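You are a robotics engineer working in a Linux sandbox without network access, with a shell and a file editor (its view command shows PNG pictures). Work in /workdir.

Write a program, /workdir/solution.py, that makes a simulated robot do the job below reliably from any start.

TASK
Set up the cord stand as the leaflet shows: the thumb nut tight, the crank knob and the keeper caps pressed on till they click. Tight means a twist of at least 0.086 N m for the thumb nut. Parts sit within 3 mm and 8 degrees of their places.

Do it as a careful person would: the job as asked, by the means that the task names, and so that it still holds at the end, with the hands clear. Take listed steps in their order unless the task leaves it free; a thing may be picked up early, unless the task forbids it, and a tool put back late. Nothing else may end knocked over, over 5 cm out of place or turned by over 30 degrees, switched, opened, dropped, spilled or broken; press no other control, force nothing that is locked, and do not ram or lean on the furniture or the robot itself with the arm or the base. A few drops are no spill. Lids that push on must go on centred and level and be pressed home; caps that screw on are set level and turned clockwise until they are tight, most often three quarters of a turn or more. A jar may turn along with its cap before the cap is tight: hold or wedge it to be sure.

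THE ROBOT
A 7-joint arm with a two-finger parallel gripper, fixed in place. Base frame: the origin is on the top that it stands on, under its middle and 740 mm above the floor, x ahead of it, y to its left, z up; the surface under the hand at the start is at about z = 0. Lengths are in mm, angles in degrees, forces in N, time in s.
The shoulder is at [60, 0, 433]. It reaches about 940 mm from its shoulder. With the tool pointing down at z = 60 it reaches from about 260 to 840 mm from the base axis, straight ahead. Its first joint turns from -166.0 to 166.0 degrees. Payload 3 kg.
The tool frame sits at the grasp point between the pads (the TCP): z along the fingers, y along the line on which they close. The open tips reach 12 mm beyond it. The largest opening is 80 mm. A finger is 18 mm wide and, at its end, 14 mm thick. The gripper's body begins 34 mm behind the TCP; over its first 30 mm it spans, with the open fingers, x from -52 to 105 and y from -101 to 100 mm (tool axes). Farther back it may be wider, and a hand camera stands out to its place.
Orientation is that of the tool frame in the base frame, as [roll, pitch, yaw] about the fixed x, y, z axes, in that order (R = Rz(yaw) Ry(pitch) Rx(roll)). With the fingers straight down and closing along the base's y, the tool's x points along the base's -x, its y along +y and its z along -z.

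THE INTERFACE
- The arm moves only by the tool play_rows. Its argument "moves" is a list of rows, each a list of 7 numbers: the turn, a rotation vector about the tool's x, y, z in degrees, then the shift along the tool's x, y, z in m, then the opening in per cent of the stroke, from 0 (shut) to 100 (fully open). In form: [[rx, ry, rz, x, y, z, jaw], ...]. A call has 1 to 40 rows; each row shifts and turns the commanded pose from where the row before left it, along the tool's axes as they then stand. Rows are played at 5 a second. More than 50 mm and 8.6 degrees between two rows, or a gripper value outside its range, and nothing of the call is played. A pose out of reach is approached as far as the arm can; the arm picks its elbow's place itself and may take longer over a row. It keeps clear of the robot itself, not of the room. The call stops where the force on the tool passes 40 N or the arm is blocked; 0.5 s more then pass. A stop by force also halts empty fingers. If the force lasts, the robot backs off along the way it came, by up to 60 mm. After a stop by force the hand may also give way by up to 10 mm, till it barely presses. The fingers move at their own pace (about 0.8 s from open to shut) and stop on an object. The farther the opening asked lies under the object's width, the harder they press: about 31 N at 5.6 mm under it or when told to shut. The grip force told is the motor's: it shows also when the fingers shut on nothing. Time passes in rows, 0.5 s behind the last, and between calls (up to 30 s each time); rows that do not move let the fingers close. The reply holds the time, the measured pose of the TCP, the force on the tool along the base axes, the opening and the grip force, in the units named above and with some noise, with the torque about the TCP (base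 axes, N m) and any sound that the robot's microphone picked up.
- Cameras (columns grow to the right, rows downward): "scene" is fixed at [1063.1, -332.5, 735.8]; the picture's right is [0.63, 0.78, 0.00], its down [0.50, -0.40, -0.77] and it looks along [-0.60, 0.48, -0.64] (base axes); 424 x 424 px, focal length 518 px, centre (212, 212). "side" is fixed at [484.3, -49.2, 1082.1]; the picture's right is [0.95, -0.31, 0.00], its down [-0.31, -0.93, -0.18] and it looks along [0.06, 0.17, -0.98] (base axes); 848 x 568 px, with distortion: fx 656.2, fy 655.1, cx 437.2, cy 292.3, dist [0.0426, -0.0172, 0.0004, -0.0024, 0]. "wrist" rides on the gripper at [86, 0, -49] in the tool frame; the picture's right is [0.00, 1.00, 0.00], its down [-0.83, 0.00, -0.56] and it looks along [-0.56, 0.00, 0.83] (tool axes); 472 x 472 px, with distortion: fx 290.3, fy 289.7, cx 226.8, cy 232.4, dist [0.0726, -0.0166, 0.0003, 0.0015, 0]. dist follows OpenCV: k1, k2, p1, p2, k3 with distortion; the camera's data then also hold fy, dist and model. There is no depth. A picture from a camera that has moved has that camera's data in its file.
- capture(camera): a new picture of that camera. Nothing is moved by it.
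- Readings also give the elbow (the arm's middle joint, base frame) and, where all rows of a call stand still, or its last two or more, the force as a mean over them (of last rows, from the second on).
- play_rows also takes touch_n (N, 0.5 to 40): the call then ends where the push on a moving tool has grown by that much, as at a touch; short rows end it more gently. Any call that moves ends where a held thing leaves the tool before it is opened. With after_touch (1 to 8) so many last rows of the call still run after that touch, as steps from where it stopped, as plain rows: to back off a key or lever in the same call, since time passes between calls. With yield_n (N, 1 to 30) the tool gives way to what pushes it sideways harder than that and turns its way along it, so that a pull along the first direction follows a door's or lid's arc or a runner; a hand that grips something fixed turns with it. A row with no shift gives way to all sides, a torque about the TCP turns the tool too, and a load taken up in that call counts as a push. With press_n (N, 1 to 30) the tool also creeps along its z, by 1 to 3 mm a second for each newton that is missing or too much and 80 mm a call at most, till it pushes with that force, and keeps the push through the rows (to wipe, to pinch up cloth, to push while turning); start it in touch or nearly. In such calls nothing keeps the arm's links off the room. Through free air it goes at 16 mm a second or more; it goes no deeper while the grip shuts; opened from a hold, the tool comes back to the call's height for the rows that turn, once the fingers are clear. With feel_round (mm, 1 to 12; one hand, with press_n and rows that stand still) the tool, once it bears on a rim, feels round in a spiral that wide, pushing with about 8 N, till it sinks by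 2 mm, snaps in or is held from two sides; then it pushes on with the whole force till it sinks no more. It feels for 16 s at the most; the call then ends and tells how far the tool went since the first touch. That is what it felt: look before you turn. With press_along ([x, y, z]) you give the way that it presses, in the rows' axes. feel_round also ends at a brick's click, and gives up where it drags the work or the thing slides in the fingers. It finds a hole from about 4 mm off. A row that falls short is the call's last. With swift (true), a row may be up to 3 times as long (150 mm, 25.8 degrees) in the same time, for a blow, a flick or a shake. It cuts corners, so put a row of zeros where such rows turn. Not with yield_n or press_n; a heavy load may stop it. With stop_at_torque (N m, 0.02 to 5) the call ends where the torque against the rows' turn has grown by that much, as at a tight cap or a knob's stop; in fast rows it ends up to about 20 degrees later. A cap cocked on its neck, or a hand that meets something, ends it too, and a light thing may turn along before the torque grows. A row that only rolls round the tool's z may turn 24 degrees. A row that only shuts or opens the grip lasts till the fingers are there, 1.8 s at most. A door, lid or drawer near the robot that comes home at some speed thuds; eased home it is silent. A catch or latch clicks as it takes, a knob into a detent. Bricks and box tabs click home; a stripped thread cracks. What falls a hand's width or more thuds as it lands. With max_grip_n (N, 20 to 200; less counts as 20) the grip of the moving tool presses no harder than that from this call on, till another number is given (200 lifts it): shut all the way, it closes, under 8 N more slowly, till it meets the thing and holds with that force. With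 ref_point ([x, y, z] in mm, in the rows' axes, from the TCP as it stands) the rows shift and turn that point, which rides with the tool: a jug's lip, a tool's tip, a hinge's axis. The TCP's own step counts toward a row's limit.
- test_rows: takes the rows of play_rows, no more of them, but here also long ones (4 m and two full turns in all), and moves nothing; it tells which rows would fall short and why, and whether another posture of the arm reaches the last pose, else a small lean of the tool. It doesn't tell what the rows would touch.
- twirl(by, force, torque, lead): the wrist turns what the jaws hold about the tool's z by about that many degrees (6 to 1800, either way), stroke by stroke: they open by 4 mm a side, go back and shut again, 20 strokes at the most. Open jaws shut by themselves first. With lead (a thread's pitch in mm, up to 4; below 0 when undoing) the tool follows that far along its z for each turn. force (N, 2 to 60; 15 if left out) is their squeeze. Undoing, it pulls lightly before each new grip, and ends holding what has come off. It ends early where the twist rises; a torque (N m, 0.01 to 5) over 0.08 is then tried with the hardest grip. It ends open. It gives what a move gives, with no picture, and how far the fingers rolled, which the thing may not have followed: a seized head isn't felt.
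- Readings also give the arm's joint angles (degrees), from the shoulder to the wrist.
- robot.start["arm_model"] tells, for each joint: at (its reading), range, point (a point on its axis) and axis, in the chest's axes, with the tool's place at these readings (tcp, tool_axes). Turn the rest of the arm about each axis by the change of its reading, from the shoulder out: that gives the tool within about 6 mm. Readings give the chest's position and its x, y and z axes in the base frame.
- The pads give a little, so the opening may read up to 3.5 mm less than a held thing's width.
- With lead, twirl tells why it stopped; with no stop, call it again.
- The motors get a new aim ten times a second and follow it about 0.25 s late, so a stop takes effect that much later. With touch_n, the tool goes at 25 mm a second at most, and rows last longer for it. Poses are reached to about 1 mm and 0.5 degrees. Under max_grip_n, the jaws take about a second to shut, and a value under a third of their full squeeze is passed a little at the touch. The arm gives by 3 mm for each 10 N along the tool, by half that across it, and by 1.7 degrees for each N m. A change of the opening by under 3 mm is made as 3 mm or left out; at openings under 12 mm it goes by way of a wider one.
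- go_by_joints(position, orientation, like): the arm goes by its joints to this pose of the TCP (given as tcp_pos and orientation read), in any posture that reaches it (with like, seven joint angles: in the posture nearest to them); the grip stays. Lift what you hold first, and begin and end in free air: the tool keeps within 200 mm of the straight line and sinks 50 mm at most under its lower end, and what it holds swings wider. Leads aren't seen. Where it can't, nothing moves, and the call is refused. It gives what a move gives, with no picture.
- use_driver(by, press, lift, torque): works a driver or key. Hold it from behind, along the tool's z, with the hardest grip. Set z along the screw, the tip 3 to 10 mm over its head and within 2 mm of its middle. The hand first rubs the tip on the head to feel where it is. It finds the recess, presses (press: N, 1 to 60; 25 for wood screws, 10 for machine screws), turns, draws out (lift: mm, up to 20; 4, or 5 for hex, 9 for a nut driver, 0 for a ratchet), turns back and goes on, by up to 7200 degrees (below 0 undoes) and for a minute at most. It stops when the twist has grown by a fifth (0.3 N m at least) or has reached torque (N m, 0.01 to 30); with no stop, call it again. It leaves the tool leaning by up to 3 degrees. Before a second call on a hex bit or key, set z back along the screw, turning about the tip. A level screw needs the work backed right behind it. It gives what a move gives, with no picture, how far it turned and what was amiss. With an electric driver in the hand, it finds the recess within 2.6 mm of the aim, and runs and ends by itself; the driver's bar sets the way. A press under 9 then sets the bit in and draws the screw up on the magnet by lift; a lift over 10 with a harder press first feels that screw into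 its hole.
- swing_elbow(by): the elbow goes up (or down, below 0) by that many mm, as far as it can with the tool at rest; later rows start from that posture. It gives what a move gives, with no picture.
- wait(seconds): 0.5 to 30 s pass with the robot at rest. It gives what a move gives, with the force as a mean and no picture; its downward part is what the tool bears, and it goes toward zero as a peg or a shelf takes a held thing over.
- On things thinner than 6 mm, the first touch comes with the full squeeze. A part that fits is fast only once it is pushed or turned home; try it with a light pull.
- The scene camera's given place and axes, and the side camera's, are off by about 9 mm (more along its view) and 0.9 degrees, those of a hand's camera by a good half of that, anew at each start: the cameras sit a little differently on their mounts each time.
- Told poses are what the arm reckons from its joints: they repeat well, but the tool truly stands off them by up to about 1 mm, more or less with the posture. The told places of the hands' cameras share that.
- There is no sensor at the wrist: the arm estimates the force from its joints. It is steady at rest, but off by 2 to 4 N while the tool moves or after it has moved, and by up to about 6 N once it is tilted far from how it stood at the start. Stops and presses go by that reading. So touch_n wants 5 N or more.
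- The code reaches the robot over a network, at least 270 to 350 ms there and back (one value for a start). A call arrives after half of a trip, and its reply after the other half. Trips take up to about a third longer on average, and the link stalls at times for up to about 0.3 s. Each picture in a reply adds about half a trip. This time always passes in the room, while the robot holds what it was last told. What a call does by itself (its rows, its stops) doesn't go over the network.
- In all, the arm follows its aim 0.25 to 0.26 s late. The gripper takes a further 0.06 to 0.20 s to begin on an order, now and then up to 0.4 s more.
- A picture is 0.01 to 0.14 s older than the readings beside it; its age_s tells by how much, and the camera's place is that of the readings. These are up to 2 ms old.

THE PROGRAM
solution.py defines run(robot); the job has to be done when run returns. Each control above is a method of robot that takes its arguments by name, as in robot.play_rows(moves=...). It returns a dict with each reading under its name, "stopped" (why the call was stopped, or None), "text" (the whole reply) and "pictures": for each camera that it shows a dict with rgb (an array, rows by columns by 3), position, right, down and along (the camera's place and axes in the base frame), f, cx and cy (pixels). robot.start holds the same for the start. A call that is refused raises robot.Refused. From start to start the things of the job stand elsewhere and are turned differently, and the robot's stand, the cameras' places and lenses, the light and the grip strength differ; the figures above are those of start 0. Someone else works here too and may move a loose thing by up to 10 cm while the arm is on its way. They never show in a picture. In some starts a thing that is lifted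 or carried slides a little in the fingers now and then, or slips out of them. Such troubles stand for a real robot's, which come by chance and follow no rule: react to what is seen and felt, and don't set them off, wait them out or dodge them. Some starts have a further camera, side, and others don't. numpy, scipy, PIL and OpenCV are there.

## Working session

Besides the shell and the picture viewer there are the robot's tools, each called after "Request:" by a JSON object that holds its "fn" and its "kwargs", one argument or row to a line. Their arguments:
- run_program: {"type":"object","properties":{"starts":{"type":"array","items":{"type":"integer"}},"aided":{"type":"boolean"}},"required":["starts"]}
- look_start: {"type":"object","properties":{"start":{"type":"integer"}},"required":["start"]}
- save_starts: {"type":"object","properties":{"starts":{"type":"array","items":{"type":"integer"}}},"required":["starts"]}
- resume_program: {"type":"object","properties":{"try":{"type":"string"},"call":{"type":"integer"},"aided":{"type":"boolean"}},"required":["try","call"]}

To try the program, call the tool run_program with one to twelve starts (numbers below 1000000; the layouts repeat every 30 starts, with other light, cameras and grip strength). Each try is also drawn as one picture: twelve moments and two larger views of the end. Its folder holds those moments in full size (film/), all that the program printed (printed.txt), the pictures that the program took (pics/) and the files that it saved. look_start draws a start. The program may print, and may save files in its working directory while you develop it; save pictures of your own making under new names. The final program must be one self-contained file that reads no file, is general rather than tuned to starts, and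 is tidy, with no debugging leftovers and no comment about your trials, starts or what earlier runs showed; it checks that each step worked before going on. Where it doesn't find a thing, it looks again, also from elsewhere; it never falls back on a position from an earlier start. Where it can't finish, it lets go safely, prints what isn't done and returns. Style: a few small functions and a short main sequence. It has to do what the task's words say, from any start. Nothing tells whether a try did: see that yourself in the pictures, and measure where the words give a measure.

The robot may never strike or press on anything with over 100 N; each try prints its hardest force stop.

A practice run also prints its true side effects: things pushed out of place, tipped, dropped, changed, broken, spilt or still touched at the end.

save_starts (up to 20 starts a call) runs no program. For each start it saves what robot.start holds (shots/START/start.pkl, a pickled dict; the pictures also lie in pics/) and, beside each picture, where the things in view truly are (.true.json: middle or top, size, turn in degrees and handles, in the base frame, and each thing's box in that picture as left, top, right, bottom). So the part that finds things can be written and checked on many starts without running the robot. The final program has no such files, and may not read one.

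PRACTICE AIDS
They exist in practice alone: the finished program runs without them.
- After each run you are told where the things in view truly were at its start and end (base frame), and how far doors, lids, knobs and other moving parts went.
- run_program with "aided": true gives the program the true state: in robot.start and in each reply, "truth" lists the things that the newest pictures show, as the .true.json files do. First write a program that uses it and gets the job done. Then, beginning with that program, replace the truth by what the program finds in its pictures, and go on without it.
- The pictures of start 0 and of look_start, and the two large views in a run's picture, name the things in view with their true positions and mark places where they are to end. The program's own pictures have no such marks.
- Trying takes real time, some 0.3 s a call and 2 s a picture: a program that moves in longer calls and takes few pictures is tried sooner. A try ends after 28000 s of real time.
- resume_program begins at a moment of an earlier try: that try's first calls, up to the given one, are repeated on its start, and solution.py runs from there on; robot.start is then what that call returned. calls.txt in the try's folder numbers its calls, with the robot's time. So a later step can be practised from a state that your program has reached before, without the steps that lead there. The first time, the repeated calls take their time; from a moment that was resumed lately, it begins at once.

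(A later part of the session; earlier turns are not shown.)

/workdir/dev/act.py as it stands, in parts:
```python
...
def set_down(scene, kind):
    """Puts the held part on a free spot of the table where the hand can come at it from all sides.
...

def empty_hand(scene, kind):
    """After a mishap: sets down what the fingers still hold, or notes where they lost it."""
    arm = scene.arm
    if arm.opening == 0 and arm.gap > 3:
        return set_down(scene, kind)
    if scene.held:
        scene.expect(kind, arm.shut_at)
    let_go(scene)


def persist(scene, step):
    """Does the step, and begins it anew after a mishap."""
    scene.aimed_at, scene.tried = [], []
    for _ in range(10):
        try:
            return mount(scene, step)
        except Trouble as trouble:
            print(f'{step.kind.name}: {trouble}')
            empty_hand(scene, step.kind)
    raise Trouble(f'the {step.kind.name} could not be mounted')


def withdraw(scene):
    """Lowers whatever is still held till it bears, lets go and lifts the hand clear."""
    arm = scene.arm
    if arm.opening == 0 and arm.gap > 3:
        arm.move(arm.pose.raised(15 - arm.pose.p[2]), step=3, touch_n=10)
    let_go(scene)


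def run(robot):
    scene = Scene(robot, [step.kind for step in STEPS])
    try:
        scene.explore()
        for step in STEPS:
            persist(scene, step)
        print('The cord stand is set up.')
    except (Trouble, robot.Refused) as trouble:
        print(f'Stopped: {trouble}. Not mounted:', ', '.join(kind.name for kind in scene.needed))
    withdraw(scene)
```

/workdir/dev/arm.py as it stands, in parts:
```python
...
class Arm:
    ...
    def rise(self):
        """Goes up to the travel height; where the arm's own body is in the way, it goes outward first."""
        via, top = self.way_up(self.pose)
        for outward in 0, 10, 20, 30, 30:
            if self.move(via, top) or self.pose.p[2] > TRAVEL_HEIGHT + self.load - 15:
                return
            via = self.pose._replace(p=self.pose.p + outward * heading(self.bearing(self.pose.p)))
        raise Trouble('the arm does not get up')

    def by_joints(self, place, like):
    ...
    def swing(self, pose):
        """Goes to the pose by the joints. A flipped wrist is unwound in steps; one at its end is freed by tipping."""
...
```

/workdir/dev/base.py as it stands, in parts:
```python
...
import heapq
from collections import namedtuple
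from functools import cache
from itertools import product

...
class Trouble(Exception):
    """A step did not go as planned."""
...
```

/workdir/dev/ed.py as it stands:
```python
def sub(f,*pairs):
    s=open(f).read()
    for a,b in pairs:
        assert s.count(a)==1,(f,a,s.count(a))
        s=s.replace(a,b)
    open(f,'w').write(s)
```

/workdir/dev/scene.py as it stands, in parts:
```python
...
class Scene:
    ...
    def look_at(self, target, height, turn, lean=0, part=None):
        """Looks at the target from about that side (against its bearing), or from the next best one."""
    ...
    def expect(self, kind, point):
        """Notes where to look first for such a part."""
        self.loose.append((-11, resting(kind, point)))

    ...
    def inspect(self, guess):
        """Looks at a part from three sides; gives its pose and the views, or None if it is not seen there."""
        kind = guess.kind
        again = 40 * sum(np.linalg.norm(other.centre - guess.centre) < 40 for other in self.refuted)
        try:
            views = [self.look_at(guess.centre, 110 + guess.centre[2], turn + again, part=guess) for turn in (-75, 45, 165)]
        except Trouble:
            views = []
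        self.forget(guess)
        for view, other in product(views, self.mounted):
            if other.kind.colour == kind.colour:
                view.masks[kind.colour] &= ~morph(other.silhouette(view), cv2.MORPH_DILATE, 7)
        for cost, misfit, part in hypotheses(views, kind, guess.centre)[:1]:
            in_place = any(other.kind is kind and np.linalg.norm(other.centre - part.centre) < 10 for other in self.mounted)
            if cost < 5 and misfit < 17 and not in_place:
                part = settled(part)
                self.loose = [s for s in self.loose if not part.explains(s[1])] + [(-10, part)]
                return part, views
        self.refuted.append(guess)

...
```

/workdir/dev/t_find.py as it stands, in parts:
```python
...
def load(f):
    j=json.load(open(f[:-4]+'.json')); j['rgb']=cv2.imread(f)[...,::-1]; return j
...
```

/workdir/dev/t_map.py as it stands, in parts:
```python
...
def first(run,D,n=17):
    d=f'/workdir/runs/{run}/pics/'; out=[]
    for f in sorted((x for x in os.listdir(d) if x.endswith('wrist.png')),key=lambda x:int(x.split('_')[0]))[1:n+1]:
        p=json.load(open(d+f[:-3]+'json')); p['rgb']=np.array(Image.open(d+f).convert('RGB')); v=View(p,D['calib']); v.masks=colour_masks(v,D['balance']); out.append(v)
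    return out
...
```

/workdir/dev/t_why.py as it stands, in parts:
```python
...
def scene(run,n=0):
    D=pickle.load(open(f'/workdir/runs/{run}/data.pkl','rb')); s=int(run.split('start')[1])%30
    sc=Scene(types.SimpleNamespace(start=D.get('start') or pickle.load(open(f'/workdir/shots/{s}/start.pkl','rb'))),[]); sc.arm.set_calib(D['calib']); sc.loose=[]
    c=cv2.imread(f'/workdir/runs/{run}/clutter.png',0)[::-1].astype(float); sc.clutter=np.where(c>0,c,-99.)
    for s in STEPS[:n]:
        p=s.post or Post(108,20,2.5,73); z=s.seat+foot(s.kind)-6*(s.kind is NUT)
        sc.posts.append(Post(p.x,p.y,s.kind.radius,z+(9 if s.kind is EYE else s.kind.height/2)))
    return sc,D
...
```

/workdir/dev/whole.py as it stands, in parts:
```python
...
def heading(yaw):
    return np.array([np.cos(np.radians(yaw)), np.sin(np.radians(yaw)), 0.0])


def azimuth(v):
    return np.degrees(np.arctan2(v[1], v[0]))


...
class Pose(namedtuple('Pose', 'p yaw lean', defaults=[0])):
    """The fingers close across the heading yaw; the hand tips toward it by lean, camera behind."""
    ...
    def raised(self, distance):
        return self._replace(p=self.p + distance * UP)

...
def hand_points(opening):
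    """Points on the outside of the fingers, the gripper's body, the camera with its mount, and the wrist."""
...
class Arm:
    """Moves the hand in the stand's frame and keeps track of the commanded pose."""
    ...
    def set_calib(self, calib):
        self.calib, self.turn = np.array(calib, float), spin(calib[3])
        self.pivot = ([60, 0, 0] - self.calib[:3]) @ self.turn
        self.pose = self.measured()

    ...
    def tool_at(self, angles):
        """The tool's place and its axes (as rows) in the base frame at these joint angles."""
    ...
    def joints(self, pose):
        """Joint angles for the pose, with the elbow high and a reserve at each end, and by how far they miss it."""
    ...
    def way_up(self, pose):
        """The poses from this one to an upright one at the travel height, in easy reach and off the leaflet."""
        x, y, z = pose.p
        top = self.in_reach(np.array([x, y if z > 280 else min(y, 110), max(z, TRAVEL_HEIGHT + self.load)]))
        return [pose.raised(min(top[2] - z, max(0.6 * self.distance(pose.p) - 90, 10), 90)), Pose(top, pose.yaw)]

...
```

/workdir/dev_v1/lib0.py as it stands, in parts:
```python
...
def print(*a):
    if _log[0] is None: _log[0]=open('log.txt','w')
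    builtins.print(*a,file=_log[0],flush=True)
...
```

Request:
{"fn": "run_program", "kwargs": {
  "starts": [172,154,255,237,306,217,305,227,296,316,334,201],
  "aided": true
}}

```text
start 172: the program ran to its end; ended at 1690 s after 863 calls; force stops 0; side effects: none; picture: runs/061_start172/film.png
truly, at the start (base frame, mm): cord spool middle [829.0, 270.0, 37.0], turned 176.0 degrees; guide eye middle [725.0, 343.0, 33.0], turned -45.0 degrees; tension disc middle [412.0, 37.0, 19.0], turned -135.0 degrees; cord spool middle [758.0, 204.0, 37.0], turned 106.0 degrees; guide eye middle [675.0, 294.0, 33.0], turned -45.0 degrees; tension disc middle [373.0, -2.0, 19.0], turned -135.0 degrees; tension spring middle [250.0, 0.0, 8.0], turned -80.0 degrees; measuring wheel middle [462.0, -77.0, 21.0], turned 151.0 degrees; pinch roller middle [281.0, 96.0, 7.0], turned 162.0 degrees; thumb nut middle [443.0, 199.0, 16.0], turned 39.0 degrees; crank knob middle [273.0, -71.0, 8.0], turned 23.0 degrees; keeper cap middle [711.0, 415.0, 17.0], turned -53.0 degrees; keeper cap middle [755.0, 453.0, 8.0], turned -78.0 degrees; keeper cap middle [506.0, 355.0, 8.0], turned -20.0 degrees; cord stand base middle [551.0, 149.0, 51.0], turned -135.0 degrees; cord stand parts board middle [551.0, 149.0, 10.0], turned -135.0 degrees
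truly, at the end (base frame, mm): cord spool middle [594.0, 246.0, 51.0], turned -59.0 degrees; guide eye middle [601.0, 156.0, 47.0], turned 45.0 degrees; tension disc middle [550.0, 148.0, 52.0], turned -105.0 degrees; cord spool middle [648.0, 192.0, 51.0], turned 121.0 degrees; guide eye middle [559.0, 199.0, 47.0], turned 45.0 degrees; tension disc middle [550.0, 148.0, 58.0], turned -135.0 degrees; tension spring middle [550.0, 148.0, 69.0], turned -69.0 degrees; measuring wheel middle [510.0, 79.0, 61.0], turned -135.0 degrees; pinch roller middle [471.0, 117.0, 56.0], turned 147.0 degrees; thumb nut middle [550.0, 148.0, 83.0], turned 29.0 degrees; crank knob middle [490.0, 59.0, 74.0], turned -32.0 degrees; keeper cap middle [509.0, 78.0, 81.0], turned -67.0 degrees; keeper cap middle [594.0, 245.0, 88.0], turned 12.0 degrees; keeper cap middle [648.0, 191.0, 88.0], turned -50.0 degrees; cord stand base middle [552.0, 149.0, 51.0], turned -135.0 degrees; cord stand parts board middle [552.0, 149.0, 10.0], turned -135.0 degrees
cord spool: the part has slipped
The cord stand is set up.

start 154: the program ran to its end; ended at 1616 s after 830 calls; force stops 0; side effects: none; picture: runs/061_start154/film.png
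truly, at the start (base frame, mm): cord spool middle [722.0, 298.0, 37.0], turned -7.0 degrees; guide eye middle [689.0, 379.0, 33.0], turned -45.0 degrees; tension disc middle [376.0, 72.0, 19.0], turned -135.0 degrees; cord spool middle [580.0, 85.0, 37.0], turned 133.0 degrees; guide eye middle [640.0, 329.0, 33.0], turned -45.0 degrees; tension disc middle [337.0, 33.0, 19.0], turned -135.0 degrees; tension spring middle [291.0, 105.0, 17.0], turned 165.0 degrees; measuring wheel middle [435.0, -42.0, 21.0], turned 120.0 degrees; pinch roller middle [230.0, -41.0, 7.0], turned -6.0 degrees; thumb nut middle [395.0, 324.0, 7.0], turned 39.0 degrees; crank knob middle [242.0, 34.0, 17.0], turned -171.0 degrees; keeper cap middle [552.0, 547.0, 8.0], turned 96.0 degrees; keeper cap middle [508.0, 517.0, 8.0], turned 87.0 degrees; keeper cap middle [291.0, 161.0, 8.0], turned -54.0 degrees
truly, at the end (base frame, mm): cord spool middle [612.0, 227.0, 51.0], turned 38.0 degrees; guide eye middle [566.0, 192.0, 47.0], turned 45.0 degrees; tension disc middle [515.0, 183.0, 52.0], turned -105.0 degrees; cord spool middle [558.0, 280.0, 51.0], turned 73.0 degrees; guide eye middle [523.0, 234.0, 47.0], turned 45.0 degrees; tension disc middle [515.0, 183.0, 58.0], turned -105.0 degrees; tension spring middle [515.0, 183.0, 69.0], turned 170.0 degrees; measuring wheel middle [474.0, 114.0, 61.0], turned -136.0 degrees; pinch roller middle [435.0, 152.0, 56.0], turned -30.0 degrees; thumb nut middle [515.0, 183.0, 83.0], turned -11.0 degrees; crank knob middle [454.0, 94.0, 74.0], turned -125.0 degrees; keeper cap middle [474.0, 114.0, 81.0], turned 96.0 degrees; keeper cap middle [559.0, 280.0, 88.0], turned -3.0 degrees; keeper cap middle [612.0, 227.0, 88.0], turned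 -84.0 degrees; cord stand base middle [516.0, 184.0, 51.0], turned -135.0 degrees; cord stand parts board middle [516.0, 184.0, 10.0], turned -135.0 degrees
thumb nut: the part is no longer there
The cord stand is set up.

start 255: the program ran to its end; ended at 1635 s after 832 calls; force stops 0; side effects: none; picture: runs/061_start255/film.png
truly, at the start (base frame, mm): cord spool middle [369.0, 17.0, 37.0], turned -46.0 degrees; guide eye middle [329.0, -18.0, 33.0], turned 45.0 degrees; tension disc middle [635.0, -331.0, 19.0], turned -45.0 degrees; cord spool middle [439.0, -15.0, 37.0], turned -45.0 degrees; guide eye middle [378.0, -67.0, 33.0], turned 45.0 degrees; tension disc middle [674.0, -370.0, 19.0], turned -45.0 degrees; tension spring middle [581.0, -517.0, 8.0], turned 105.0 degrees; measuring wheel middle [716.0, -292.0, 21.0], turned -45.0 degrees; pinch roller middle [733.0, -432.0, 7.0], turned 123.0 degrees; thumb nut middle [490.0, -397.0, 7.0], turned 141.0 degrees; crank knob middle [574.0, -457.0, 8.0], turned 56.0 degrees; keeper cap middle [216.0, -19.0, 8.0], turned -95.0 degrees; keeper cap middle [276.0, -21.0, 17.0], turned -3.0 degrees; keeper cap middle [257.0, -203.0, 8.0], turned 117.0 degrees; cord stand leaflet middle [631.0, 49.0, 133.0], turned -42.0 degrees; cord stand base middle [523.0, -191.0, 51.0], turned -45.0 degrees
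truly, at the end (base frame, mm): cord spool middle [428.0, -149.0, 51.0], turned -121.0 degrees; guide eye middle [474.0, -184.0, 47.0], turned -45.0 degrees; tension disc middle [524.0, -193.0, 52.0], turned -15.0 degrees; cord spool middle [481.0, -96.0, 51.0], turned -45.0 degrees; guide eye middle [517.0, -142.0, 47.0], turned -45.0 degrees; tension disc middle [525.0, -193.0, 58.0], turned 0.0 degrees; tension spring middle [526.0, -192.0, 69.0], turned 82.0 degrees; measuring wheel middle [594.0, -234.0, 61.0], turned -47.0 degrees; pinch roller middle [556.0, -273.0, 56.0], turned -138.0 degrees; thumb nut middle [525.0, -193.0, 83.0], turned 166.0 degrees; crank knob middle [613.0, -254.0, 74.0], turned -121.0 degrees; keeper cap middle [594.0, -234.0, 81.0], turned -106.0 degrees; keeper cap middle [481.0, -95.0, 88.0], turned -87.0 degrees; keeper cap middle [427.0, -149.0, 88.0], turned 177.0 degrees; cord stand base middle [524.0, -192.0, 51.0], turned -45.0 degrees; cord stand parts board middle [524.0, -191.0, 10.0], turned -45.0 degrees
The cord stand is set up.

start 237: the program ran to its end; ended at 1877 s after 942 calls; force stops 0; side effects: none; picture: runs/061_start237/film.png
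truly, at the start (base frame, mm): cord spool middle [392.0, 81.0, 37.0], turned -112.0 degrees; guide eye middle [329.0, -18.0, 33.0], turned 45.0 degrees; tension disc middle [635.0, -331.0, 19.0], turned -45.0 degrees; cord spool middle [595.0, -62.0, 32.0], turned -125.0 degrees; guide eye middle [378.0, -67.0, 33.0], turned 45.0 degrees; tension disc middle [674.0, -370.0, 19.0], turned -45.0 degrees; tension spring middle [718.0, -520.0, 8.0], turned -41.0 degrees; measuring wheel middle [716.0, -292.0, 21.0], turned -45.0 degrees; pinch roller middle [544.0, -470.0, 7.0], turned -10.0 degrees; thumb nut middle [426.0, -319.0, 7.0], turned 167.0 degrees; crank knob middle [700.0, -491.0, 8.0], turned -36.0 degrees; keeper cap middle [263.0, -152.0, 8.0], turned 128.0 degrees; keeper cap middle [245.0, -12.0, 10.0], turned 39.0 degrees; keeper cap middle [303.0, -293.0, 8.0], turned -98.0 degrees; cord stand base middle [523.0, -191.0, 51.0], turned -45.0 degrees; cord stand parts board middle [523.0, -191.0, 10.0], turned -45.0 degrees
truly, at the end (base frame, mm): cord spool middle [481.0, -95.0, 51.0], turned -127.0 degrees; guide eye middle [474.0, -184.0, 47.0], turned -45.0 degrees; tension disc middle [524.0, -192.0, 58.0], turned -105.0 degrees; cord spool middle [427.0, -148.0, 51.0], turned -125.0 degrees; guide eye middle [516.0, -142.0, 47.0], turned -45.0 degrees; tension disc middle [525.0, -193.0, 52.0], turned -15.0 degrees; tension spring middle [525.0, -192.0, 69.0], turned -138.0 degrees; measuring wheel middle [594.0, -233.0, 61.0], turned -44.0 degrees; pinch roller middle [556.0, -271.0, 56.0], turned -25.0 degrees; thumb nut middle [525.0, -193.0, 83.0], turned 148.0 degrees; crank knob middle [614.0, -253.0, 74.0], turned 143.0 degrees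; keeper cap middle [594.0, -234.0, 81.0], turned 83.0 degrees; keeper cap middle [481.0, -95.0, 88.0], turned -146.0 degrees; keeper cap middle [427.0, -149.0, 88.0], turned -113.0 degrees; cord stand base middle [523.0, -191.0, 51.0], turned -45.0 degrees; cord stand parts board middle [523.0, -191.0, 10.0], turned -45.0 degrees
keeper cap: the fingers did not find the part
The cord stand is set up.

start 306: the program ran to its end; ended at 1337 s after 647 calls; force stops 0; side effects: none; picture: runs/061_start306/film.png
truly, at the start (base frame, mm): cord spool middle [827.0, 287.0, 37.0], turned 95.0 degrees; guide eye middle [725.0, 343.0, 33.0], turned -45.0 degrees; tension disc middle [412.0, 37.0, 19.0], turned -135.0 degrees; cord spool middle [711.0, 248.0, 37.0], turned 18.0 degrees; guide eye middle [675.0, 294.0, 33.0], turned -45.0 degrees; tension disc middle [373.0, -2.0, 19.0], turned -135.0 degrees; tension spring middle [265.0, 29.0, 17.0], turned -109.0 degrees; measuring wheel middle [444.0, -56.0, 21.0], turned -36.0 degrees; pinch roller middle [300.0, -49.0, 7.0], turned -163.0 degrees; thumb nut middle [443.0, 185.0, 16.0], turned -136.0 degrees; crank knob middle [313.0, 25.0, 17.0], turned 51.0 degrees; keeper cap middle [736.0, 447.0, 8.0], turned 10.0 degrees; keeper cap middle [734.0, 384.0, 17.0], turned -72.0 degrees; keeper cap middle [490.0, 278.0, 8.0], turned -147.0 degrees
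truly, at the end (base frame, mm): cord spool middle [827.0, 287.0, 37.0], turned 95.0 degrees; guide eye middle [601.0, 156.0, 47.0], turned 45.0 degrees; tension disc middle [549.0, 147.0, 52.0], turned -135.0 degrees; cord spool middle [710.0, 248.0, 37.0], turned 18.0 degrees; guide eye middle [559.0, 198.0, 47.0], turned -135.0 degrees; tension disc middle [549.0, 147.0, 58.0], turned -105.0 degrees; tension spring middle [550.0, 148.0, 69.0], turned -121.0 degrees; measuring wheel middle [509.0, 78.0, 61.0], turned -135.0 degrees; pinch roller middle [470.0, 116.0, 56.0], turned -133.0 degrees; thumb nut middle [550.0, 147.0, 83.0], turned -81.0 degrees; crank knob middle [416.0, 280.0, 8.0], turned 59.0 degrees; keeper cap middle [736.0, 447.0, 8.0], turned 10.0 degrees; keeper cap middle [734.0, 383.0, 17.0], turned -72.0 degrees; keeper cap middle [490.0, 278.0, 8.0], turned -147.0 degrees; cord stand base middle [551.0, 149.0, 51.0], turned -135.0 degrees; cord stand parts board middle [551.0, 149.0, 10.0], turned -135.0 degrees
guide eye: the part has slipped
crank knob: the arm does not get up
Stopped: the arm does not get up. Not mounted: crank knob, cord spool, cord spool, keeper cap, keeper cap, keeper cap

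start 217: the program ran to its end; ended at 1912 s after 996 calls; force stops 0; side effects: none; picture: runs/061_start217/film.png
truly, at the start (base frame, mm): cord spool middle [737.0, 269.0, 37.0], turned -135.0 degrees; guide eye middle [689.0, 308.0, 33.0], turned -45.0 degrees; tension disc middle [376.0, 1.0, 19.0], turned -135.0 degrees; cord spool middle [692.0, 197.0, 37.0], turned -135.0 degrees; guide eye middle [640.0, 258.0, 33.0], turned -45.0 degrees; tension disc middle [337.0, -37.0, 19.0], turned -135.0 degrees; tension spring middle [266.0, -80.0, 5.0], turned -45.0 degrees; measuring wheel middle [415.0, -80.0, 21.0], turned -135.0 degrees; pinch roller middle [180.0, 29.0, 7.0], turned -17.0 degrees; thumb nut middle [479.0, 257.0, 10.0], turned 0.0 degrees; crank knob middle [218.0, -43.0, 8.0], turned -176.0 degrees; keeper cap middle [670.0, 499.0, 8.0], turned -170.0 degrees; keeper cap middle [684.0, 397.0, 8.0], turned 13.0 degrees; keeper cap middle [383.0, 143.0, 17.0], turned -116.0 degrees; cord stand base middle [516.0, 113.0, 51.0], turned -135.0 degrees; cord stand parts board middle [516.0, 113.0, 10.0], turned -135.0 degrees
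truly, at the end (base frame, mm): cord spool middle [613.0, 155.0, 51.0], turned -105.0 degrees; guide eye middle [566.0, 120.0, 47.0], turned -135.0 degrees; tension disc middle [516.0, 112.0, 52.0], turned -135.0 degrees; cord spool middle [559.0, 209.0, 51.0], turned -105.0 degrees; guide eye middle [524.0, 163.0, 47.0], turned 45.0 degrees; tension disc middle [515.0, 111.0, 58.0], turned -105.0 degrees; tension spring middle [515.0, 112.0, 69.0], turned -87.0 degrees; measuring wheel middle [475.0, 43.0, 61.0], turned -135.0 degrees; pinch roller middle [436.0, 80.0, 56.0], turned -68.0 degrees; thumb nut middle [515.0, 112.0, 83.0], turned -45.0 degrees; crank knob middle [455.0, 23.0, 74.0], turned -139.0 degrees; keeper cap middle [474.0, 42.0, 81.0], turned -149.0 degrees; keeper cap middle [559.0, 209.0, 88.0], turned 28.0 degrees; keeper cap middle [613.0, 155.0, 88.0], turned -146.0 degrees; cord stand base middle [517.0, 113.0, 51.0], turned -135.0 degrees; cord stand parts board middle [517.0, 113.0, 10.0], turned -135.0 degrees
spring: the fingers did not find the part
pinch roller: the part is no longer there
The cord stand is set up.

start 305: the program ran to its end; ended at 1561 s after 804 calls; force stops 0; side effects: none; picture: runs/061_start305/film.png
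truly, at the start (base frame, mm): cord spool middle [703.0, -326.0, 37.0], turned 143.0 degrees; guide eye middle [705.0, -270.0, 33.0], turned -90.0 degrees; tension disc middle [267.0, -265.0, 19.0], turned 180.0 degrees; cord spool middle [470.0, -402.0, 37.0], turned -172.0 degrees; guide eye middle [635.0, -270.0, 33.0], turned -90.0 degrees; tension disc middle [212.0, -265.0, 19.0], turned 180.0 degrees; tension spring middle [65.0, -193.0, 8.0], turned 121.0 degrees; measuring wheel middle [222.0, -364.0, 21.0], turned -49.0 degrees; pinch roller middle [166.0, -144.0, 12.0], turned 178.0 degrees; thumb nut middle [371.0, -120.0, 7.0], turned 12.0 degrees; crank knob middle [161.0, -271.0, 17.0], turned -50.0 degrees; keeper cap middle [700.0, -127.0, 8.0], turned -104.0 degrees; keeper cap middle [764.0, -187.0, 8.0], turned -172.0 degrees; keeper cap middle [467.0, -105.0, 8.0], turned -177.0 degrees; cord stand base middle [445.0, -285.0, 51.0], turned 180.0 degrees; cord stand parts board middle [445.0, -285.0, 10.0], turned 180.0 degrees
truly, at the end (base frame, mm): cord spool middle [543.0, -323.0, 51.0], turned 143.0 degrees; guide eye middle [485.0, -315.0, 47.0], turned -179.0 degrees; tension disc middle [442.0, -286.0, 52.0], turned 180.0 degrees; cord spool middle [543.0, -247.0, 51.0], turned -112.0 degrees; guide eye middle [485.0, -256.0, 47.0], turned 0.0 degrees; tension disc middle [443.0, -285.0, 58.0], turned -165.0 degrees; tension spring middle [443.0, -285.0, 69.0], turned 19.0 degrees; measuring wheel middle [365.0, -306.0, 61.0], turned 179.0 degrees; pinch roller middle [365.0, -251.0, 56.0], turned -119.0 degrees; thumb nut middle [443.0, -285.0, 83.0], turned -113.0 degrees; crank knob middle [337.0, -305.0, 74.0], turned -176.0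 degrees; keeper cap middle [365.0, -305.0, 81.0], turned -134.0 degrees; keeper cap middle [543.0, -247.0, 88.0], turned -158.0 degrees; keeper cap middle [543.0, -323.0, 88.0], turned 169.0 degrees; cord stand base middle [445.0, -285.0, 51.0], turned 180.0 degrees; cord stand parts board middle [445.0, -285.0, 10.0], turned 180.0 degrees
The cord stand is set up.

start 227: the program ran to its end; ended at 1905 s after 950 calls; force stops 0; side effects: none; picture: runs/061_start227/film.png
truly, at the start (base frame, mm): cord spool middle [212.0, 285.0, 37.0], turned -72.0 degrees; guide eye middle [245.0, 220.0, 33.0], turned 90.0 degrees; tension disc middle [683.0, 215.0, 19.0], turned 0.0 degrees; cord spool middle [320.0, 265.0, 37.0], turned -89.0 degrees; guide eye middle [315.0, 220.0, 33.0], turned 90.0 degrees; tension disc middle [738.0, 215.0, 19.0], turned 0.0 degrees; tension spring middle [760.0, 41.0, 8.0], turned -176.0 degrees; measuring wheel middle [713.0, 300.0, 21.0], turned 0.0 degrees; pinch roller middle [842.0, 83.0, 7.0], turned -31.0 degrees; thumb nut middle [565.0, 108.0, 11.0], turned -163.0 degrees; crank knob middle [747.0, 128.0, 17.0], turned -79.0 degrees; keeper cap middle [218.0, 101.0, 8.0], turned 125.0 degrees; keeper cap middle [302.0, 49.0, 8.0], turned -3.0 degrees; keeper cap middle [414.0, 104.0, 12.0], turned -83.0 degrees; cord stand base middle [505.0, 235.0, 51.0], turned 0.0 degrees; cord stand parts board middle [505.0, 235.0, 10.0], turned 0.0 degrees
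truly, at the end (base frame, mm): cord spool middle [408.0, 197.0, 51.0], turned -102.0 degrees; guide eye middle [465.0, 205.0, 47.0], turned 0.0 degrees; tension disc middle [507.0, 235.0, 52.0], turned 15.0 degrees; cord spool middle [407.0, 274.0, 51.0], turned -89.0 degrees; guide eye middle [465.0, 265.0, 47.0], turned 179.0 degrees; tension disc middle [507.0, 235.0, 58.0], turned -70.0 degrees; tension spring middle [507.0, 236.0, 69.0], turned -99.0 degrees; measuring wheel middle [585.0, 255.0, 61.0], turned 1.0 degrees; pinch roller middle [585.0, 201.0, 56.0], turned 88.0 degrees; thumb nut middle [507.0, 235.0, 83.0], turned 11.0 degrees; crank knob middle [613.0, 256.0, 74.0], turned 4.0 degrees; keeper cap middle [585.0, 255.0, 81.0], turned 59.0 degrees; keeper cap middle [407.0, 197.0, 88.0], turned 12.0 degrees; keeper cap middle [407.0, 273.0, 88.0], turned 90.0 degrees; cord stand base middle [505.0, 235.0, 51.0], turned 0.0 degrees; cord stand parts board middle [505.0, 235.0, 10.0], turned 0.0 degrees
The cord stand is set up.

start 296: the program ran to its end; ended at 1731 s after 847 calls; force stops 0; side effects: none; picture: runs/061_start296/film.png
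truly, at the start (base frame, mm): cord spool middle [761.0, 291.0, 37.0], turned -67.0 degrees; guide eye middle [654.0, 343.0, 33.0], turned -45.0 degrees; tension disc middle [341.0, 37.0, 19.0], turned -135.0 degrees; cord spool middle [703.0, 166.0, 32.0], turned -42.0 degrees; guide eye middle [605.0, 293.0, 33.0], turned -45.0 degrees; tension disc middle [302.0, -2.0, 19.0], turned -135.0 degrees; tension spring middle [260.0, 47.0, 17.0], turned -53.0 degrees; measuring wheel middle [380.0, -45.0, 21.0], turned -135.0 degrees; pinch roller middle [207.0, 64.0, 7.0], turned 21.0 degrees; thumb nut middle [403.0, 338.0, 7.0], turned -88.0 degrees; crank knob middle [211.0, -71.0, 8.0], turned 12.0 degrees; keeper cap middle [520.0, 490.0, 8.0], turned -148.0 degrees; keeper cap middle [692.0, 341.0, 17.0], turned 54.0 degrees; keeper cap middle [486.0, 389.0, 8.0], turned 124.0 degrees; cord stand base middle [481.0, 148.0, 51.0], turned -135.0 degrees; cord stand parts board middle [481.0, 148.0, 10.0], turned -135.0 degrees
truly, at the end (base frame, mm): cord spool middle [523.0, 245.0, 51.0], turned -67.0 degrees; guide eye middle [530.0, 156.0, 47.0], turned 45.0 degrees; tension disc middle [479.0, 148.0, 52.0], turned -105.0 degrees; cord spool middle [577.0, 191.0, 51.0], turned 57.0 degrees; guide eye middle [488.0, 198.0, 47.0], turned 45.0 degrees; tension disc middle [479.0, 147.0, 58.0], turned -180.0 degrees; tension spring middle [480.0, 148.0, 69.0], turned 4.0 degrees; measuring wheel middle [438.0, 78.0, 61.0], turned -132.0 degrees; pinch roller middle [400.0, 116.0, 56.0], turned 76.0 degrees; thumb nut middle [479.0, 147.0, 83.0], turned -137.0 degrees; crank knob middle [420.0, 57.0, 74.0], turned -22.0 degrees; keeper cap middle [438.0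, 78.0, 81.0], turned 152.0 degrees; keeper cap middle [577.0, 191.0, 88.0], turned 113.0 degrees; keeper cap middle [523.0, 245.0, 88.0], turned 110.0 degrees; cord stand base middle [481.0, 149.0, 51.0], turned -135.0 degrees; cord stand parts board middle [481.0, 149.0, 10.0], turned -135.0 degrees
spring: the part is no longer there
The cord stand is set up.

start 316: the program ran to its end; ended at 1694 s after 885 calls; force stops 0; side effects: none; picture: runs/061_start316/film.png
truly, at the start (base frame, mm): cord spool middle [310.0, -710.0, 37.0], turned 168.0 degrees; guide eye middle [343.0, -654.0, 33.0], turned -135.0 degrees; tension disc middle [37.0, -341.0, 19.0], turned 135.0 degrees; cord spool middle [245.0, -646.0, 37.0], turned 173.0 degrees; guide eye middle [294.0, -605.0, 33.0], turned -135.0 degrees; tension disc middle [-2.0, -302.0, 19.0], turned 135.0 degrees; tension spring middle [68.0, -269.0, 17.0], turned 128.0 degrees; measuring wheel middle [-71.0, -406.0, 21.0], turned 53.0 degrees; pinch roller middle [-83.0, -172.0, 7.0], turned 117.0 degrees; thumb nut middle [191.0, -264.0, 7.0], turned -69.0 degrees; crank knob middle [-20.0, -199.0, 8.0], turned 162.0 degrees; keeper cap middle [445.0, -506.0, 8.0], turned 134.0 degrees; keeper cap middle [510.0, -567.0, 8.0], turned 29.0 degrees; keeper cap middle [334.0, -432.0, 8.0], turned 171.0 degrees
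truly, at the end (base frame, mm): cord spool middle [191.0, -578.0, 51.0], turned 153.0 degrees; guide eye middle [156.0, -530.0, 47.0], turned 135.0 degrees; tension disc middle [147.0, -480.0, 52.0], turned 135.0 degrees; cord spool middle [245.0, -524.0, 51.0], turned -131.0 degrees; guide eye middle [198.0, -488.0, 47.0], turned -45.0 degrees; tension disc middle [147.0, -480.0, 58.0], turned 135.0 degrees; tension spring middle [148.0, -480.0, 69.0], turned 82.0 degrees; measuring wheel middle [78.0, -439.0, 61.0], turned 138.0 degrees; pinch roller middle [116.0, -401.0, 56.0], turned 150.0 degrees; thumb nut middle [147.0, -480.0, 83.0], turned -113.0 degrees; crank knob middle [57.0, -420.0, 74.0], turned -148.0 degrees; keeper cap middle [245.0, -524.0, 88.0], turned 179.0 degrees; keeper cap middle [78.0, -439.0, 81.0], turned 93.0 degrees; keeper cap middle [191.0, -577.0, 88.0], turned 141.0 degrees; cord stand base middle [149.0, -481.0, 51.0], turned 135.0 degrees; cord stand parts board middle [149.0, -481.0, 10.0], turned 135.0 degrees
thumb nut: the part is no longer there
cord spool: the part has slipped
The cord stand is set up.

start 334: the program ran to its end; ended at 1676 s after 821 calls; force stops 0; side effects: none; picture: runs/061_start334/film.png
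truly, at the start (base frame, mm): cord spool middle [722.0, 298.0, 37.0], turned -7.0 degrees; guide eye middle [689.0, 379.0, 33.0], turned -45.0 degrees; tension disc middle [376.0, 72.0, 19.0], turned -135.0 degrees; cord spool middle [580.0, 85.0, 37.0], turned 133.0 degrees; guide eye middle [640.0, 329.0, 33.0], turned -45.0 degrees; tension disc middle [337.0, 33.0, 19.0], turned -135.0 degrees; tension spring middle [291.0, 105.0, 17.0], turned 165.0 degrees; measuring wheel middle [435.0, -42.0, 21.0], turned 120.0 degrees; pinch roller middle [230.0, -41.0, 7.0], turned -6.0 degrees; thumb nut middle [395.0, 324.0, 7.0], turned 39.0 degrees; crank knob middle [242.0, 34.0, 17.0], turned -171.0 degrees; keeper cap middle [552.0, 547.0, 8.0], turned 96.0 degrees; keeper cap middle [508.0, 517.0, 8.0], turned 87.0 degrees; keeper cap middle [291.0, 161.0, 8.0], turned -54.0 degrees; cord stand leaflet middle [674.0, -68.0, 133.0], turned -133.0 degrees; cord stand base middle [516.0, 184.0, 51.0], turned -135.0 degrees
truly, at the end (base frame, mm): cord spool middle [613.0, 227.0, 51.0], turned -22.0 degrees; guide eye middle [567.0, 191.0, 47.0], turned 45.0 degrees; tension disc middle [516.0, 183.0, 58.0], turned -150.0 degrees; cord spool middle [559.0, 280.0, 51.0], turned 133.0 degrees; guide eye middle [524.0, 234.0, 47.0], turned 45.0 degrees; tension disc middle [515.0, 183.0, 52.0], turned -120.0 degrees; tension spring middle [515.0, 183.0, 69.0], turned -143.0 degrees; measuring wheel middle [474.0, 114.0, 61.0], turned -135.0 degrees; pinch roller middle [436.0, 151.0, 56.0], turned -30.0 degrees; thumb nut middle [515.0, 183.0, 83.0], turned -11.0 degrees; crank knob middle [454.0, 94.0, 74.0], turned -60.0 degrees; keeper cap middle [474.0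, 113.0, 81.0], turned 51.0 degrees; keeper cap middle [559.0, 280.0, 88.0], turned 117.0 degrees; keeper cap middle [613.0, 227.0, 88.0], turned -99.0 degrees; cord stand base middle [517.0, 184.0, 51.0], turned -135.0 degrees; cord stand parts board middle [517.0, 184.0, 10.0], turned -135.0 degrees
The cord stand is set up.

start 201: the program ran to its end; ended at 1820 s after 901 calls; force stops 0; side effects: none; picture: runs/061_start201/film.png
truly, at the start (base frame, mm): cord spool middle [759.0, 361.0, 37.0], turned 81.0 degrees; guide eye middle [689.0, 379.0, 33.0], turned -45.0 degrees; tension disc middle [376.0, 72.0, 19.0], turned -135.0 degrees; cord spool middle [648.0, 152.0, 37.0], turned -139.0 degrees; guide eye middle [640.0, 329.0, 33.0], turned -45.0 degrees; tension disc middle [337.0, 33.0, 19.0], turned -135.0 degrees; tension spring middle [279.0, -25.0, 8.0], turned 136.0 degrees; measuring wheel middle [415.0, -9.0, 21.0], turned -135.0 degrees; pinch roller middle [217.0, 122.0, 7.0], turned -86.0 degrees; thumb nut middle [301.0, 155.0, 8.0], turned 128.0 degrees; crank knob middle [299.0, 0.0, 17.0], turned 5.0 degrees; keeper cap middle [566.0, 532.0, 8.0], turned -124.0 degrees; keeper cap middle [699.0, 536.0, 8.0], turned 129.0 degrees; keeper cap middle [341.0, 136.0, 17.0], turned 117.0 degrees; cord stand base middle [516.0, 184.0, 51.0], turned -135.0 degrees; cord stand parts board middle [516.0, 184.0, 10.0], turned -135.0 degrees
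truly, at the end (base frame, mm): cord spool middle [612.0, 227.0, 51.0], turned 82.0 degrees; guide eye middle [566.0, 192.0, 47.0], turned 45.0 degrees; tension disc middle [515.0, 183.0, 52.0], turned -150.0 degrees; cord spool middle [559.0, 280.0, 51.0], turned -124.0 degrees; guide eye middle [524.0, 234.0, 47.0], turned 45.0 degrees; tension disc middle [515.0, 183.0, 58.0], turned -150.0 degrees; tension spring middle [515.0, 183.0, 69.0], turned 169.0 degrees; measuring wheel middle [474.0, 114.0, 61.0], turned -134.0 degrees; pinch roller middle [435.0, 151.0, 56.0], turned 114.0 degrees; thumb nut middle [515.0, 183.0, 83.0], turned 87.0 degrees; crank knob middle [455.0, 93.0, 74.0], turned -20.0 degrees; keeper cap middle [559.0, 280.0, 88.0], turned -154.0 degrees; keeper cap middle [474.0, 113.0, 81.0], turned 5.0 degrees; keeper cap middle [613.0, 227.0, 88.0], turned 177.0 degrees; cord stand base middle [516.0, 184.0, 51.0], turned -135.0 degrees; cord stand parts board middle [516.0, 184.0, 10.0], turned -135.0 degrees
spring: the fingers did not get down to the part
The cord stand is set up.
```

```bash
cd /workdir && d=runs/061_start306; tail -62 $d/log.txt | cut -c1-330
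```

```text
  cover 0.04 keeper cap@[202.4  -3.7  17. ] t0 az0 truth d=[-250.7 -130.5   -9. ] tilt 0 yaw -12
  crank 1.0 truth d=[-0.3  0.5  6. ] tilt 0 yaw -0
> inspect  crank knob@[248.1 -77.9  22. ] t0 az0 [call 605]
   #606 play_rows 2  t=1248 [519.6, 76.9, 169.9] F [0.2, -0.3, 1.4] gap 79.9 0.1 J [6, 17, 3, 143, -2, 20, -164] 
   #607 go_by_joints 0  t=1255 [398.3, 39.0, 170.6] F [1.3, -2.1, 0.3] gap 79.9 0.0 J [11, 4, -4, 166, 0, 10, 75] 
   #609 play_rows 5  t=1259 [319.3, 29.3, 131.9] F [0.0, -3.7, 0.3] gap 79.9 0.1 J [85, 24, -63, 166, 88, 31, 6] 
  cover 0.00 keeper cap@[250.3 -83.3  17. ] t0 az0 truth d=[-298.6  -50.9   -9. ] tilt 0 yaw -12
  cover 0.56 crank knob@[248.1 -77.9  22. ] t0 az0 truth d=[ 6.2 -2.7 -5. ] tilt 90 yaw -177
   #611 play_rows 5  t=1262 [397.6, 38.5, 169.4] F [1.5, -2.9, 0.5] gap 79.9 0.1 J [93, 25, -70, 160, 66, 26, 30] 
   #612 go_by_joints 0  t=1266 [399.6, 16.8, 169.9] F [-0.5, 0.0, 0.2] gap 79.9 0.1 J [3, 4, 0, 166, 0, 9, -48] 
   #614 play_rows 6  t=1270 [306.4, 12.4, 131.5] F [0.2, -1.6, 1.2] gap 79.9 0.2 J [96, 32, -63, 169, 98, 29, -113] 
  cover 0.00 keeper cap@[202.4  -3.7  17. ] t0 az0 truth d=[-250.7 -130.5   -9. ] tilt 0 yaw -12
  cover 0.60 crank knob@[253.3 -84.1  22. ] t0 az0 truth d=[ 1.   3.5 -5. ] tilt 90 yaw -177
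   #616 play_rows 6  t=1273 [399.6, 16.8, 169.6] F [-0.1, -0.5, 1.6] gap 79.9 0.0 J [95, 37, -75, 159, 76, 37, -100] 
   #617 go_by_joints 0  t=1277 [399.1, 23.9, 170.0] F [1.4, -0.6, 0.4] gap 79.9 0.0 J [2, 4, 2, 166, 1, 10, -168] 
   #619 play_rows 4  t=1279 [364.8, 21.7, 131.4] F [1.6, -1.5, -0.5] gap 79.9 0.1 J [1, 11, 3, 164, 7, 15, -174] 
  cover 0.00 keeper cap@[202.4  -3.7  17. ] t0 az0 truth d=[-250.7 -130.5   -9. ] tilt 0 yaw -12
  cover 0.57 crank knob@[257.9 -80.8  22. ] t0 az0 truth d=[-3.6  0.2 -5. ] tilt 90 yaw -177
  hyp c-14.5 m2.9 t90 | c-8.5 m5.6 t90 | c10.5 m25.7 t0 crank knob@[254.4 -81.1  16.4] t90 az94 truth d=[-0.1  0.5  0.6] tilt 90 yaw -177
   #621 play_rows 4  t=1284 [399.4, 24.7, 170.2] F [1.8, 0.4, 1.3] gap 79.9 0.1 J [2, 4, 2, 166, -2, 10, -165] 
   #622 go_by_joints 0  t=1286 [399.4, 5.8, 169.5] F [0.3, -0.9, 1.9] gap 79.9 0.1 J [4, 4, -3, 166, 1, 10, -138] 
   #623 play_rows 1  t=1287 [399.5, 5.8, 169.6] F [0.2, -0.8, 1.9] gap 34.3 0.1 J [4, 4, -3, 166, 1, 10, -138] 
   #625 play_rows 8  t=1290 [337.8, 4.5, 64.7] F [0.6, -0.4, 2.0] gap 34.3 0.1 J [-15, 30, 8, 150, 28, 33, -174] 
> take G(c54 P([254.  -74.1  27.9] y-86 l-35) w16/34 lay50 h22 False) d260 rel134 [call 625]
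  cover 0.67 crank knob@[254.4 -81.1  17. ] t90 az94 truth d=[-0.1  0.5 -0. ] tilt 90 yaw -177
   #627 play_rows 6 {'touch_n': 12} t=1293 [325.0, 16.2, 39.7] F [-0.5, -1.0, -0.1] gap 34.3 0.1 J [-16, 35, 10, 150, 30, 28, -176] 
   #628 play_rows 10 {'touch_n': 12} t=1296 [319.0, 21.9, 28.0] F [0.4, -2.1, 0.6] gap 34.3 0.0 J [-15, 37, 10, 150, 33, 26, -177] 
   #629 play_rows 1  t=1298 [318.8, 21.9, 27.9] F [0.6, -2.5, 0.2] gap 14.9 23.9 J [-15, 37, 10, 150, 33, 26, -177] 
> set_down  crank knob [call 629]
   #630 play_rows 5  t=1300 [319.1, 21.8, 60.0] F [-0.2, -1.7, -0.6] gap 14.9 23.4 J [-15, 30, 10, 153, 31, 30, -175] 
   #631 play_rows 14  t=1304 [367.6, 247.0, 41.4] F [0.5, -0.7, 2.7] gap 14.9 23.8 J [94, 68, -20, 117, 124, -32, -189] 
  carry True P([  60.  -200.    41.6] y-76 l50) d395 rel110 [94.0, 68.0, -20.0, 117.0, 124.0, -32.0, -189.0] 
      test: would fall short: row 9, 10, 11 (row 9: joint 6, 7 at its end (1 is at the shoulder); short by 13.0 mm and 7.0 degrees; another po
   #633 play_rows 10  t=1307 [367.2, 246.8, 161.7] F [-0.3, 0.5, 0.5] gap 14.9 23.9 J [53, 30, 8, 135, 116, -33, -208] ['out of reach, approached as far as the arm can: row 7 (row 7: joint 6, 7 at its end (1 is at the shoulder); short by 5.0 mm and 3.0 degrees)']
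   #634 play_rows 4  t=1309 [365.6, 246.0, 162.7] F [0.1, -0.7, 0.9] gap 14.9 24.0 J [49, 29, 12, 135, 115, -33, -209] ['out of reach, approached as far as the arm can: row 1 (row 1: joint 6, 7 at its end (1 is at the shoulder); short by 7.0 mm and 5.0 degrees)']
   #635 play_rows 4  t=1310 [372.9, 251.6, 161.2] F [2.0, -1.7, 1.5] gap 14.9 24.3 J [49, 30, 12, 134, 115, -33, -208] ['out of reach, approached as far as the arm can: row 2 (row 2: joint 6, 7 at its end (1 is at the shoulder); short by 11.0 mm and 8.0 degrees)']
   #636 play_rows 4  t=1311 [379.9, 256.5, 160.1] F [-1.1, -0.8, 1.8] gap 14.9 24.9 J [48, 31, 12, 132, 115, -33, -209] ['out of reach, approached as far as the arm can: row 1 (row 1: joint 6, 7 at its end (1 is at the shoulder); short by 11.0 mm and 1.0 degrees)']
   #637 play_rows 4  t=1312 [387.2, 262.0, 158.8] F [0.9, -1.3, 1.2] gap 14.9 24.3 J [48, 32, 12, 131, 114, -33, -209] ['out of reach, approached as far as the arm can: row 1 (row 1: joint 6, 7 at its end (1 is at the shoulder); short by 21.0 mm and 1.0 degrees)']
! travel TROUBLE the arm does not get up
! go TROUBLE the arm does not get up
  nogo 492 options None near: []
! set_down TROUBLE the arm does not get up
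! mount TROUBLE the arm does not get up
> empty_hand  crank knob [call 637]
> set_down  crank knob [call 637]
   #638 play_rows 14  t=1316 [388.6, 266.0, 47.3] F [1.3, -1.4, 2.7] gap 14.9 24.2 J [61, 48, 1, 129, 93, -24, -181] 
  carry False P([  30.  -230.    41.6] y-92 l50) d422 rel90 [61.0, 48.0, 1.0, 129.0, 93.0, -24.0, -181.0] None
   #639 play_rows 7  t=1318 [385.9, 261.6, 147.7] F [1.1, -0.2, 0.1] gap 14.9 23.9 J [36, 33, 22, 132, 110, -32, -208] ['out of reach, approached as far as the arm can: row 5 (row 5: joint 6, 7 at its end (1 is at the shoulder); short by 8.0 mm and 3.0 degrees)']
   #640 play_rows 3  t=1319 [384.9, 260.7, 149.7] F [-0.1, -0.3, 1.8] gap 14.9 24.1 J [33, 33, 25, 132, 110, -33, -209] ['out of reach, approached as far as the arm can: row 1 (row 1: joint 6, 7 at its end (1 is at the shoulder); short by 13.0 mm and 5.0 degrees)']
   #641 play_rows 4  t=1320 [391.9, 266.9, 148.6] F [-1.0, -0.2, -0.6] gap 14.9 24.1 J [33, 34, 25, 131, 109, -33, -209] ['out of reach, approached as far as the arm can: row 2 (row 2: joint 6, 7 at its end (1 is at the shoulder); short by 15.0 mm and 6.0 degrees)']
   #642 play_rows 4  t=1322 [398.8, 271.5, 147.6] F [-0.7, -0.8, 0.7] gap 14.9 24.2 J [33, 34, 24, 130, 108, -33, -209] ['out of reach, approached as far as the arm can: row 1 (row 1: joint 6, 7 at its end (1 is at the shoulder); short by 12.0 mm and 1.0 degrees)']
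   #643 play_rows 5  t=1323 [404.4, 275.4, 147.5] F [1.0, -2.2, 0.6] gap 14.9 24.1 J [33, 35, 25, 129, 108, -33, -209] ['out of reach, approached as far as the arm can: row 1 (row 1: joint 6, 7 at its end (1 is at the shoulder); short by 9.0 mm and 0.0 degrees)']
! travel TROUBLE the arm does not get up
! go TROUBLE the arm does not get up
  nogo 492 options None near: []
! set_down TROUBLE the arm does not get up
! empty_hand TROUBLE the arm does not get up
   #644 play_rows 40 {'touch_n': 10} t=1332 [409.9, 283.3, 29.9] F [-0.3, -1.5, 2.2] gap 14.9 24.0 J [52, 50, 6, 126, 85, -23, -179] 
   #645 play_rows 5 {'touch_n': 10} t=1333 [409.6, 283.3, 26.4] F [-1.8, -0.9, 1.8] gap 14.9 24.1 J [52, 51, 6, 126, 84, -23, -178] ['stopped in row 4: TOUCH']
   #646 play_rows 1  t=1334 [410.1, 284.3, 26.5] F [0.8, -1.2, 1.5] gap 27.7 0.1 J [52, 51, 5, 125, 86, -22, -180] 
   #647 play_rows 6  t=1337 [407.1, 276.9, 116.0] F [0.3, -0.3, 0.8] gap 27.7 0.1 J [43, 38, 15, 128, 106, -28, -204] 
cpu 82.198803361
```

```bash
cd /workdir/dev && cat > t_rise.py <<'E'
import pickle,types,numpy as np
import whole as M
np.set_printoptions(precision=0,suppress=True)
D=pickle.load(open('/workdir/runs/061_start306/data.pkl','rb'))
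arm=M.Arm(types.SimpleNamespace(start=D['start'])); arm.set_calib(D['calib'])
print(np.array(D['start']['arm_model']['range']))
for J in ([49,29,12,135,115,-33,-209],[33,35,25,129,108,-33,-209],[43,38,15,128,106,-28,-204],[94,68,-20,117,124,-32,-189]):
    J=np.array(J,float); p,ax=arm.tool_at(J)
    R=arm.turn.T@ax.T; yaw=M.azimuth(R[:,1])-90
    pose=M.Pose((p-arm.calib[:3])@arm.turn,yaw,np.degrees(np.arctan2(-R[:,2]@M.heading(yaw),-R[2,2])))
    for up in 0,60:
        top=arm.way_up(pose)[1].raised(up); like=arm.joints(top)[0]
        path=[arm.tool_at(a) for a in np.linspace(J,like,11)]
        print(pose.p,round(pose.lean),like,'low',np.array([(q+M.hand_points(16)@a)[:,2].min() for q,a in path]),'side',max(np.linalg.norm((q-p)[:2]) for q,a in path).round())
E
timeout 100 python3 t_rise.py; grep -l "does not get up" /workdir/runs/0[3-6]*/log.txt /workdir/runs/0[3-6]*/printed.txt
```

```text
[[-164.  164.]
 [ -99.   99.]
 [-164.  164.]
 [   6.  174.]
 [-164.  164.]
 [ -33.  179.]
 [-209.  119.]]
[  56. -197.  168.] 24 [  38.   10.    0.  156.   -0.   14. -111.] low [153. 155. 158. 161. 164. 165. 165. 164. 162. 160. 158.] side 86.0
[  56. -197.  168.] 24 [  38.   -1.   -0.  157.   -0.   25. -111.] low [153. 161. 170. 181. 191. 199. 206. 211. 214. 216. 218.] side 97.0
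[  15. -198.  145.] 18 [  39.   14.    0.  148.   -0.   17. -110.] low [129. 133. 138. 144. 150. 154. 156. 158. 158. 157. 158.] side 84.0
[  15. -198.  145.] 18 [  39.    4.   -0.  149.   -0.   27. -110.] low [129. 139. 151. 164. 177. 188. 197. 203. 208. 213. 218.] side 95.0
[  13. -198.  114.] 18 [  39.   15.   -0.  148.   -0.   17. -110.] low [ 98. 105. 114. 123. 131. 138. 144. 149. 152. 155. 158.] side 78.0
[  13. -198.  114.] 18 [  39.    4.   -0.  149.   -0.   27. -110.] low [ 98. 111. 126. 142. 158. 172. 184. 194. 203. 210. 218.] side 90.0
[  58. -200.   44.] 50 [  39.   10.    0.  156.   -0.   14. -110.] low [ 29.  32.  35.  41.  51.  64.  82. 101. 121. 140. 158.] side 76.0
[  58. -200.   44.] 50 [  39.   -2.    0.  157.   -0.   25. -110.] low [ 29.  33.  40.  53.  71.  94. 121. 148. 174. 197. 218.] side 98.0
/workdir/runs/061_start306/log.txt
/workdir/runs/061_start306/printed.txt
```

```bash
cd /workdir/dev && python3 - <<'E'
from ed import sub
sub('arm.py',('''        """Goes up to the travel height; where the arm's own body is in the way, it goes outward first."""
''','''        """Goes up to the travel height. Where the arm's own body is in the way, it goes outward first;
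        with the wrist at its end, it does the last piece by the joints."""
'''),("""        raise Trouble('the arm does not get up')
""","""        if self.pose.p[2] < 100 + self.load or not self.swing(top.raised(40)):
            raise Trouble('the arm does not get up')
"""))
s=open('act.py').read()
a=s.index('def empty_hand'); b=s.index('def persist'); c=s.index('def withdraw'); d=s.index('def run(')
new='''def empty_hand(scene, kind):
    """After a mishap: sets down what the fingers still hold, on the spot if need be, or notes where they lost it."""
    arm = scene.arm
    if arm.opening == 0 and arm.gap > 3:
        with suppress(Trouble):
            return set_down(scene, kind)
    if scene.held:
        scene.expect(kind, arm.pose.p if arm.gap > 3 else arm.shut_at)
    withdraw(scene)


'''
open('act.py','w').write(s[:a]+s[c:d]+new+s[b:c]+s[d:])
sub('base.py',("from collections import namedtuple\n","from collections import namedtuple\nfrom contextlib import suppress\n"))
sub('scene.py',("""        try:
            views = [self.look_at(guess.centre, 110 + guess.centre[2], turn + again, part=guess) for turn in (-75, 45, 165)]
        except Trouble:
            views = []
""","""        views = []
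        with suppress(Trouble):
            views = [self.look_at(guess.centre, 110 + guess.centre[2], turn + again, part=guess) for turn in (-75, 45, 165)]
"""))
E
python3 mk.py dev; tail -50 act.py
```

```text
undefined: set() lines 1336 longest 126
eye [(0, 0, 0, 44, 8), (51, 50, -40, 40, 18), (44, 50, -32, 45, 8)]
    if step.kind is NUT:
        tighten(scene.arm)
    if step.kind is KNOB:
        swing_crank(scene.arm)
        step = step._replace(post=CRANK_PIN)
    let_go(scene)
    check_seated(scene, step)


def withdraw(scene):
    """Lowers whatever is still held till it bears, lets go and lifts the hand clear."""
    arm = scene.arm
    if arm.opening == 0 and arm.gap > 3:
        arm.move(arm.pose.raised(15 - arm.pose.p[2]), step=3, touch_n=10)
    let_go(scene)


def empty_hand(scene, kind):
    """After a mishap: sets down what the fingers still hold, on the spot if need be, or notes where they lost it."""
    arm = scene.arm
    if arm.opening == 0 and arm.gap > 3:
        with suppress(Trouble):
            return set_down(scene, kind)
    if scene.held:
        scene.expect(kind, arm.pose.p if arm.gap > 3 else arm.shut_at)
    withdraw(scene)


def persist(scene, step):
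    """Does the step, and begins it anew after a mishap."""
    scene.aimed_at, scene.tried = [], []
    for _ in range(10):
        try:
            return mount(scene, step)
        except Trouble as trouble:
            print(f'{step.kind.name}: {trouble}')
            empty_hand(scene, step.kind)
    raise Trouble(f'the {step.kind.name} could not be mounted')


def run(robot):
    scene = Scene(robot, [step.kind for step in STEPS])
    try:
        scene.explore()
        for step in STEPS:
            persist(scene, step)
        print('The cord stand is set up.')
    except (Trouble, robot.Refused) as trouble:
        print(f'Stopped: {trouble}. Not mounted:', ', '.join(kind.name for kind in scene.needed))
    withdraw(scene)
```

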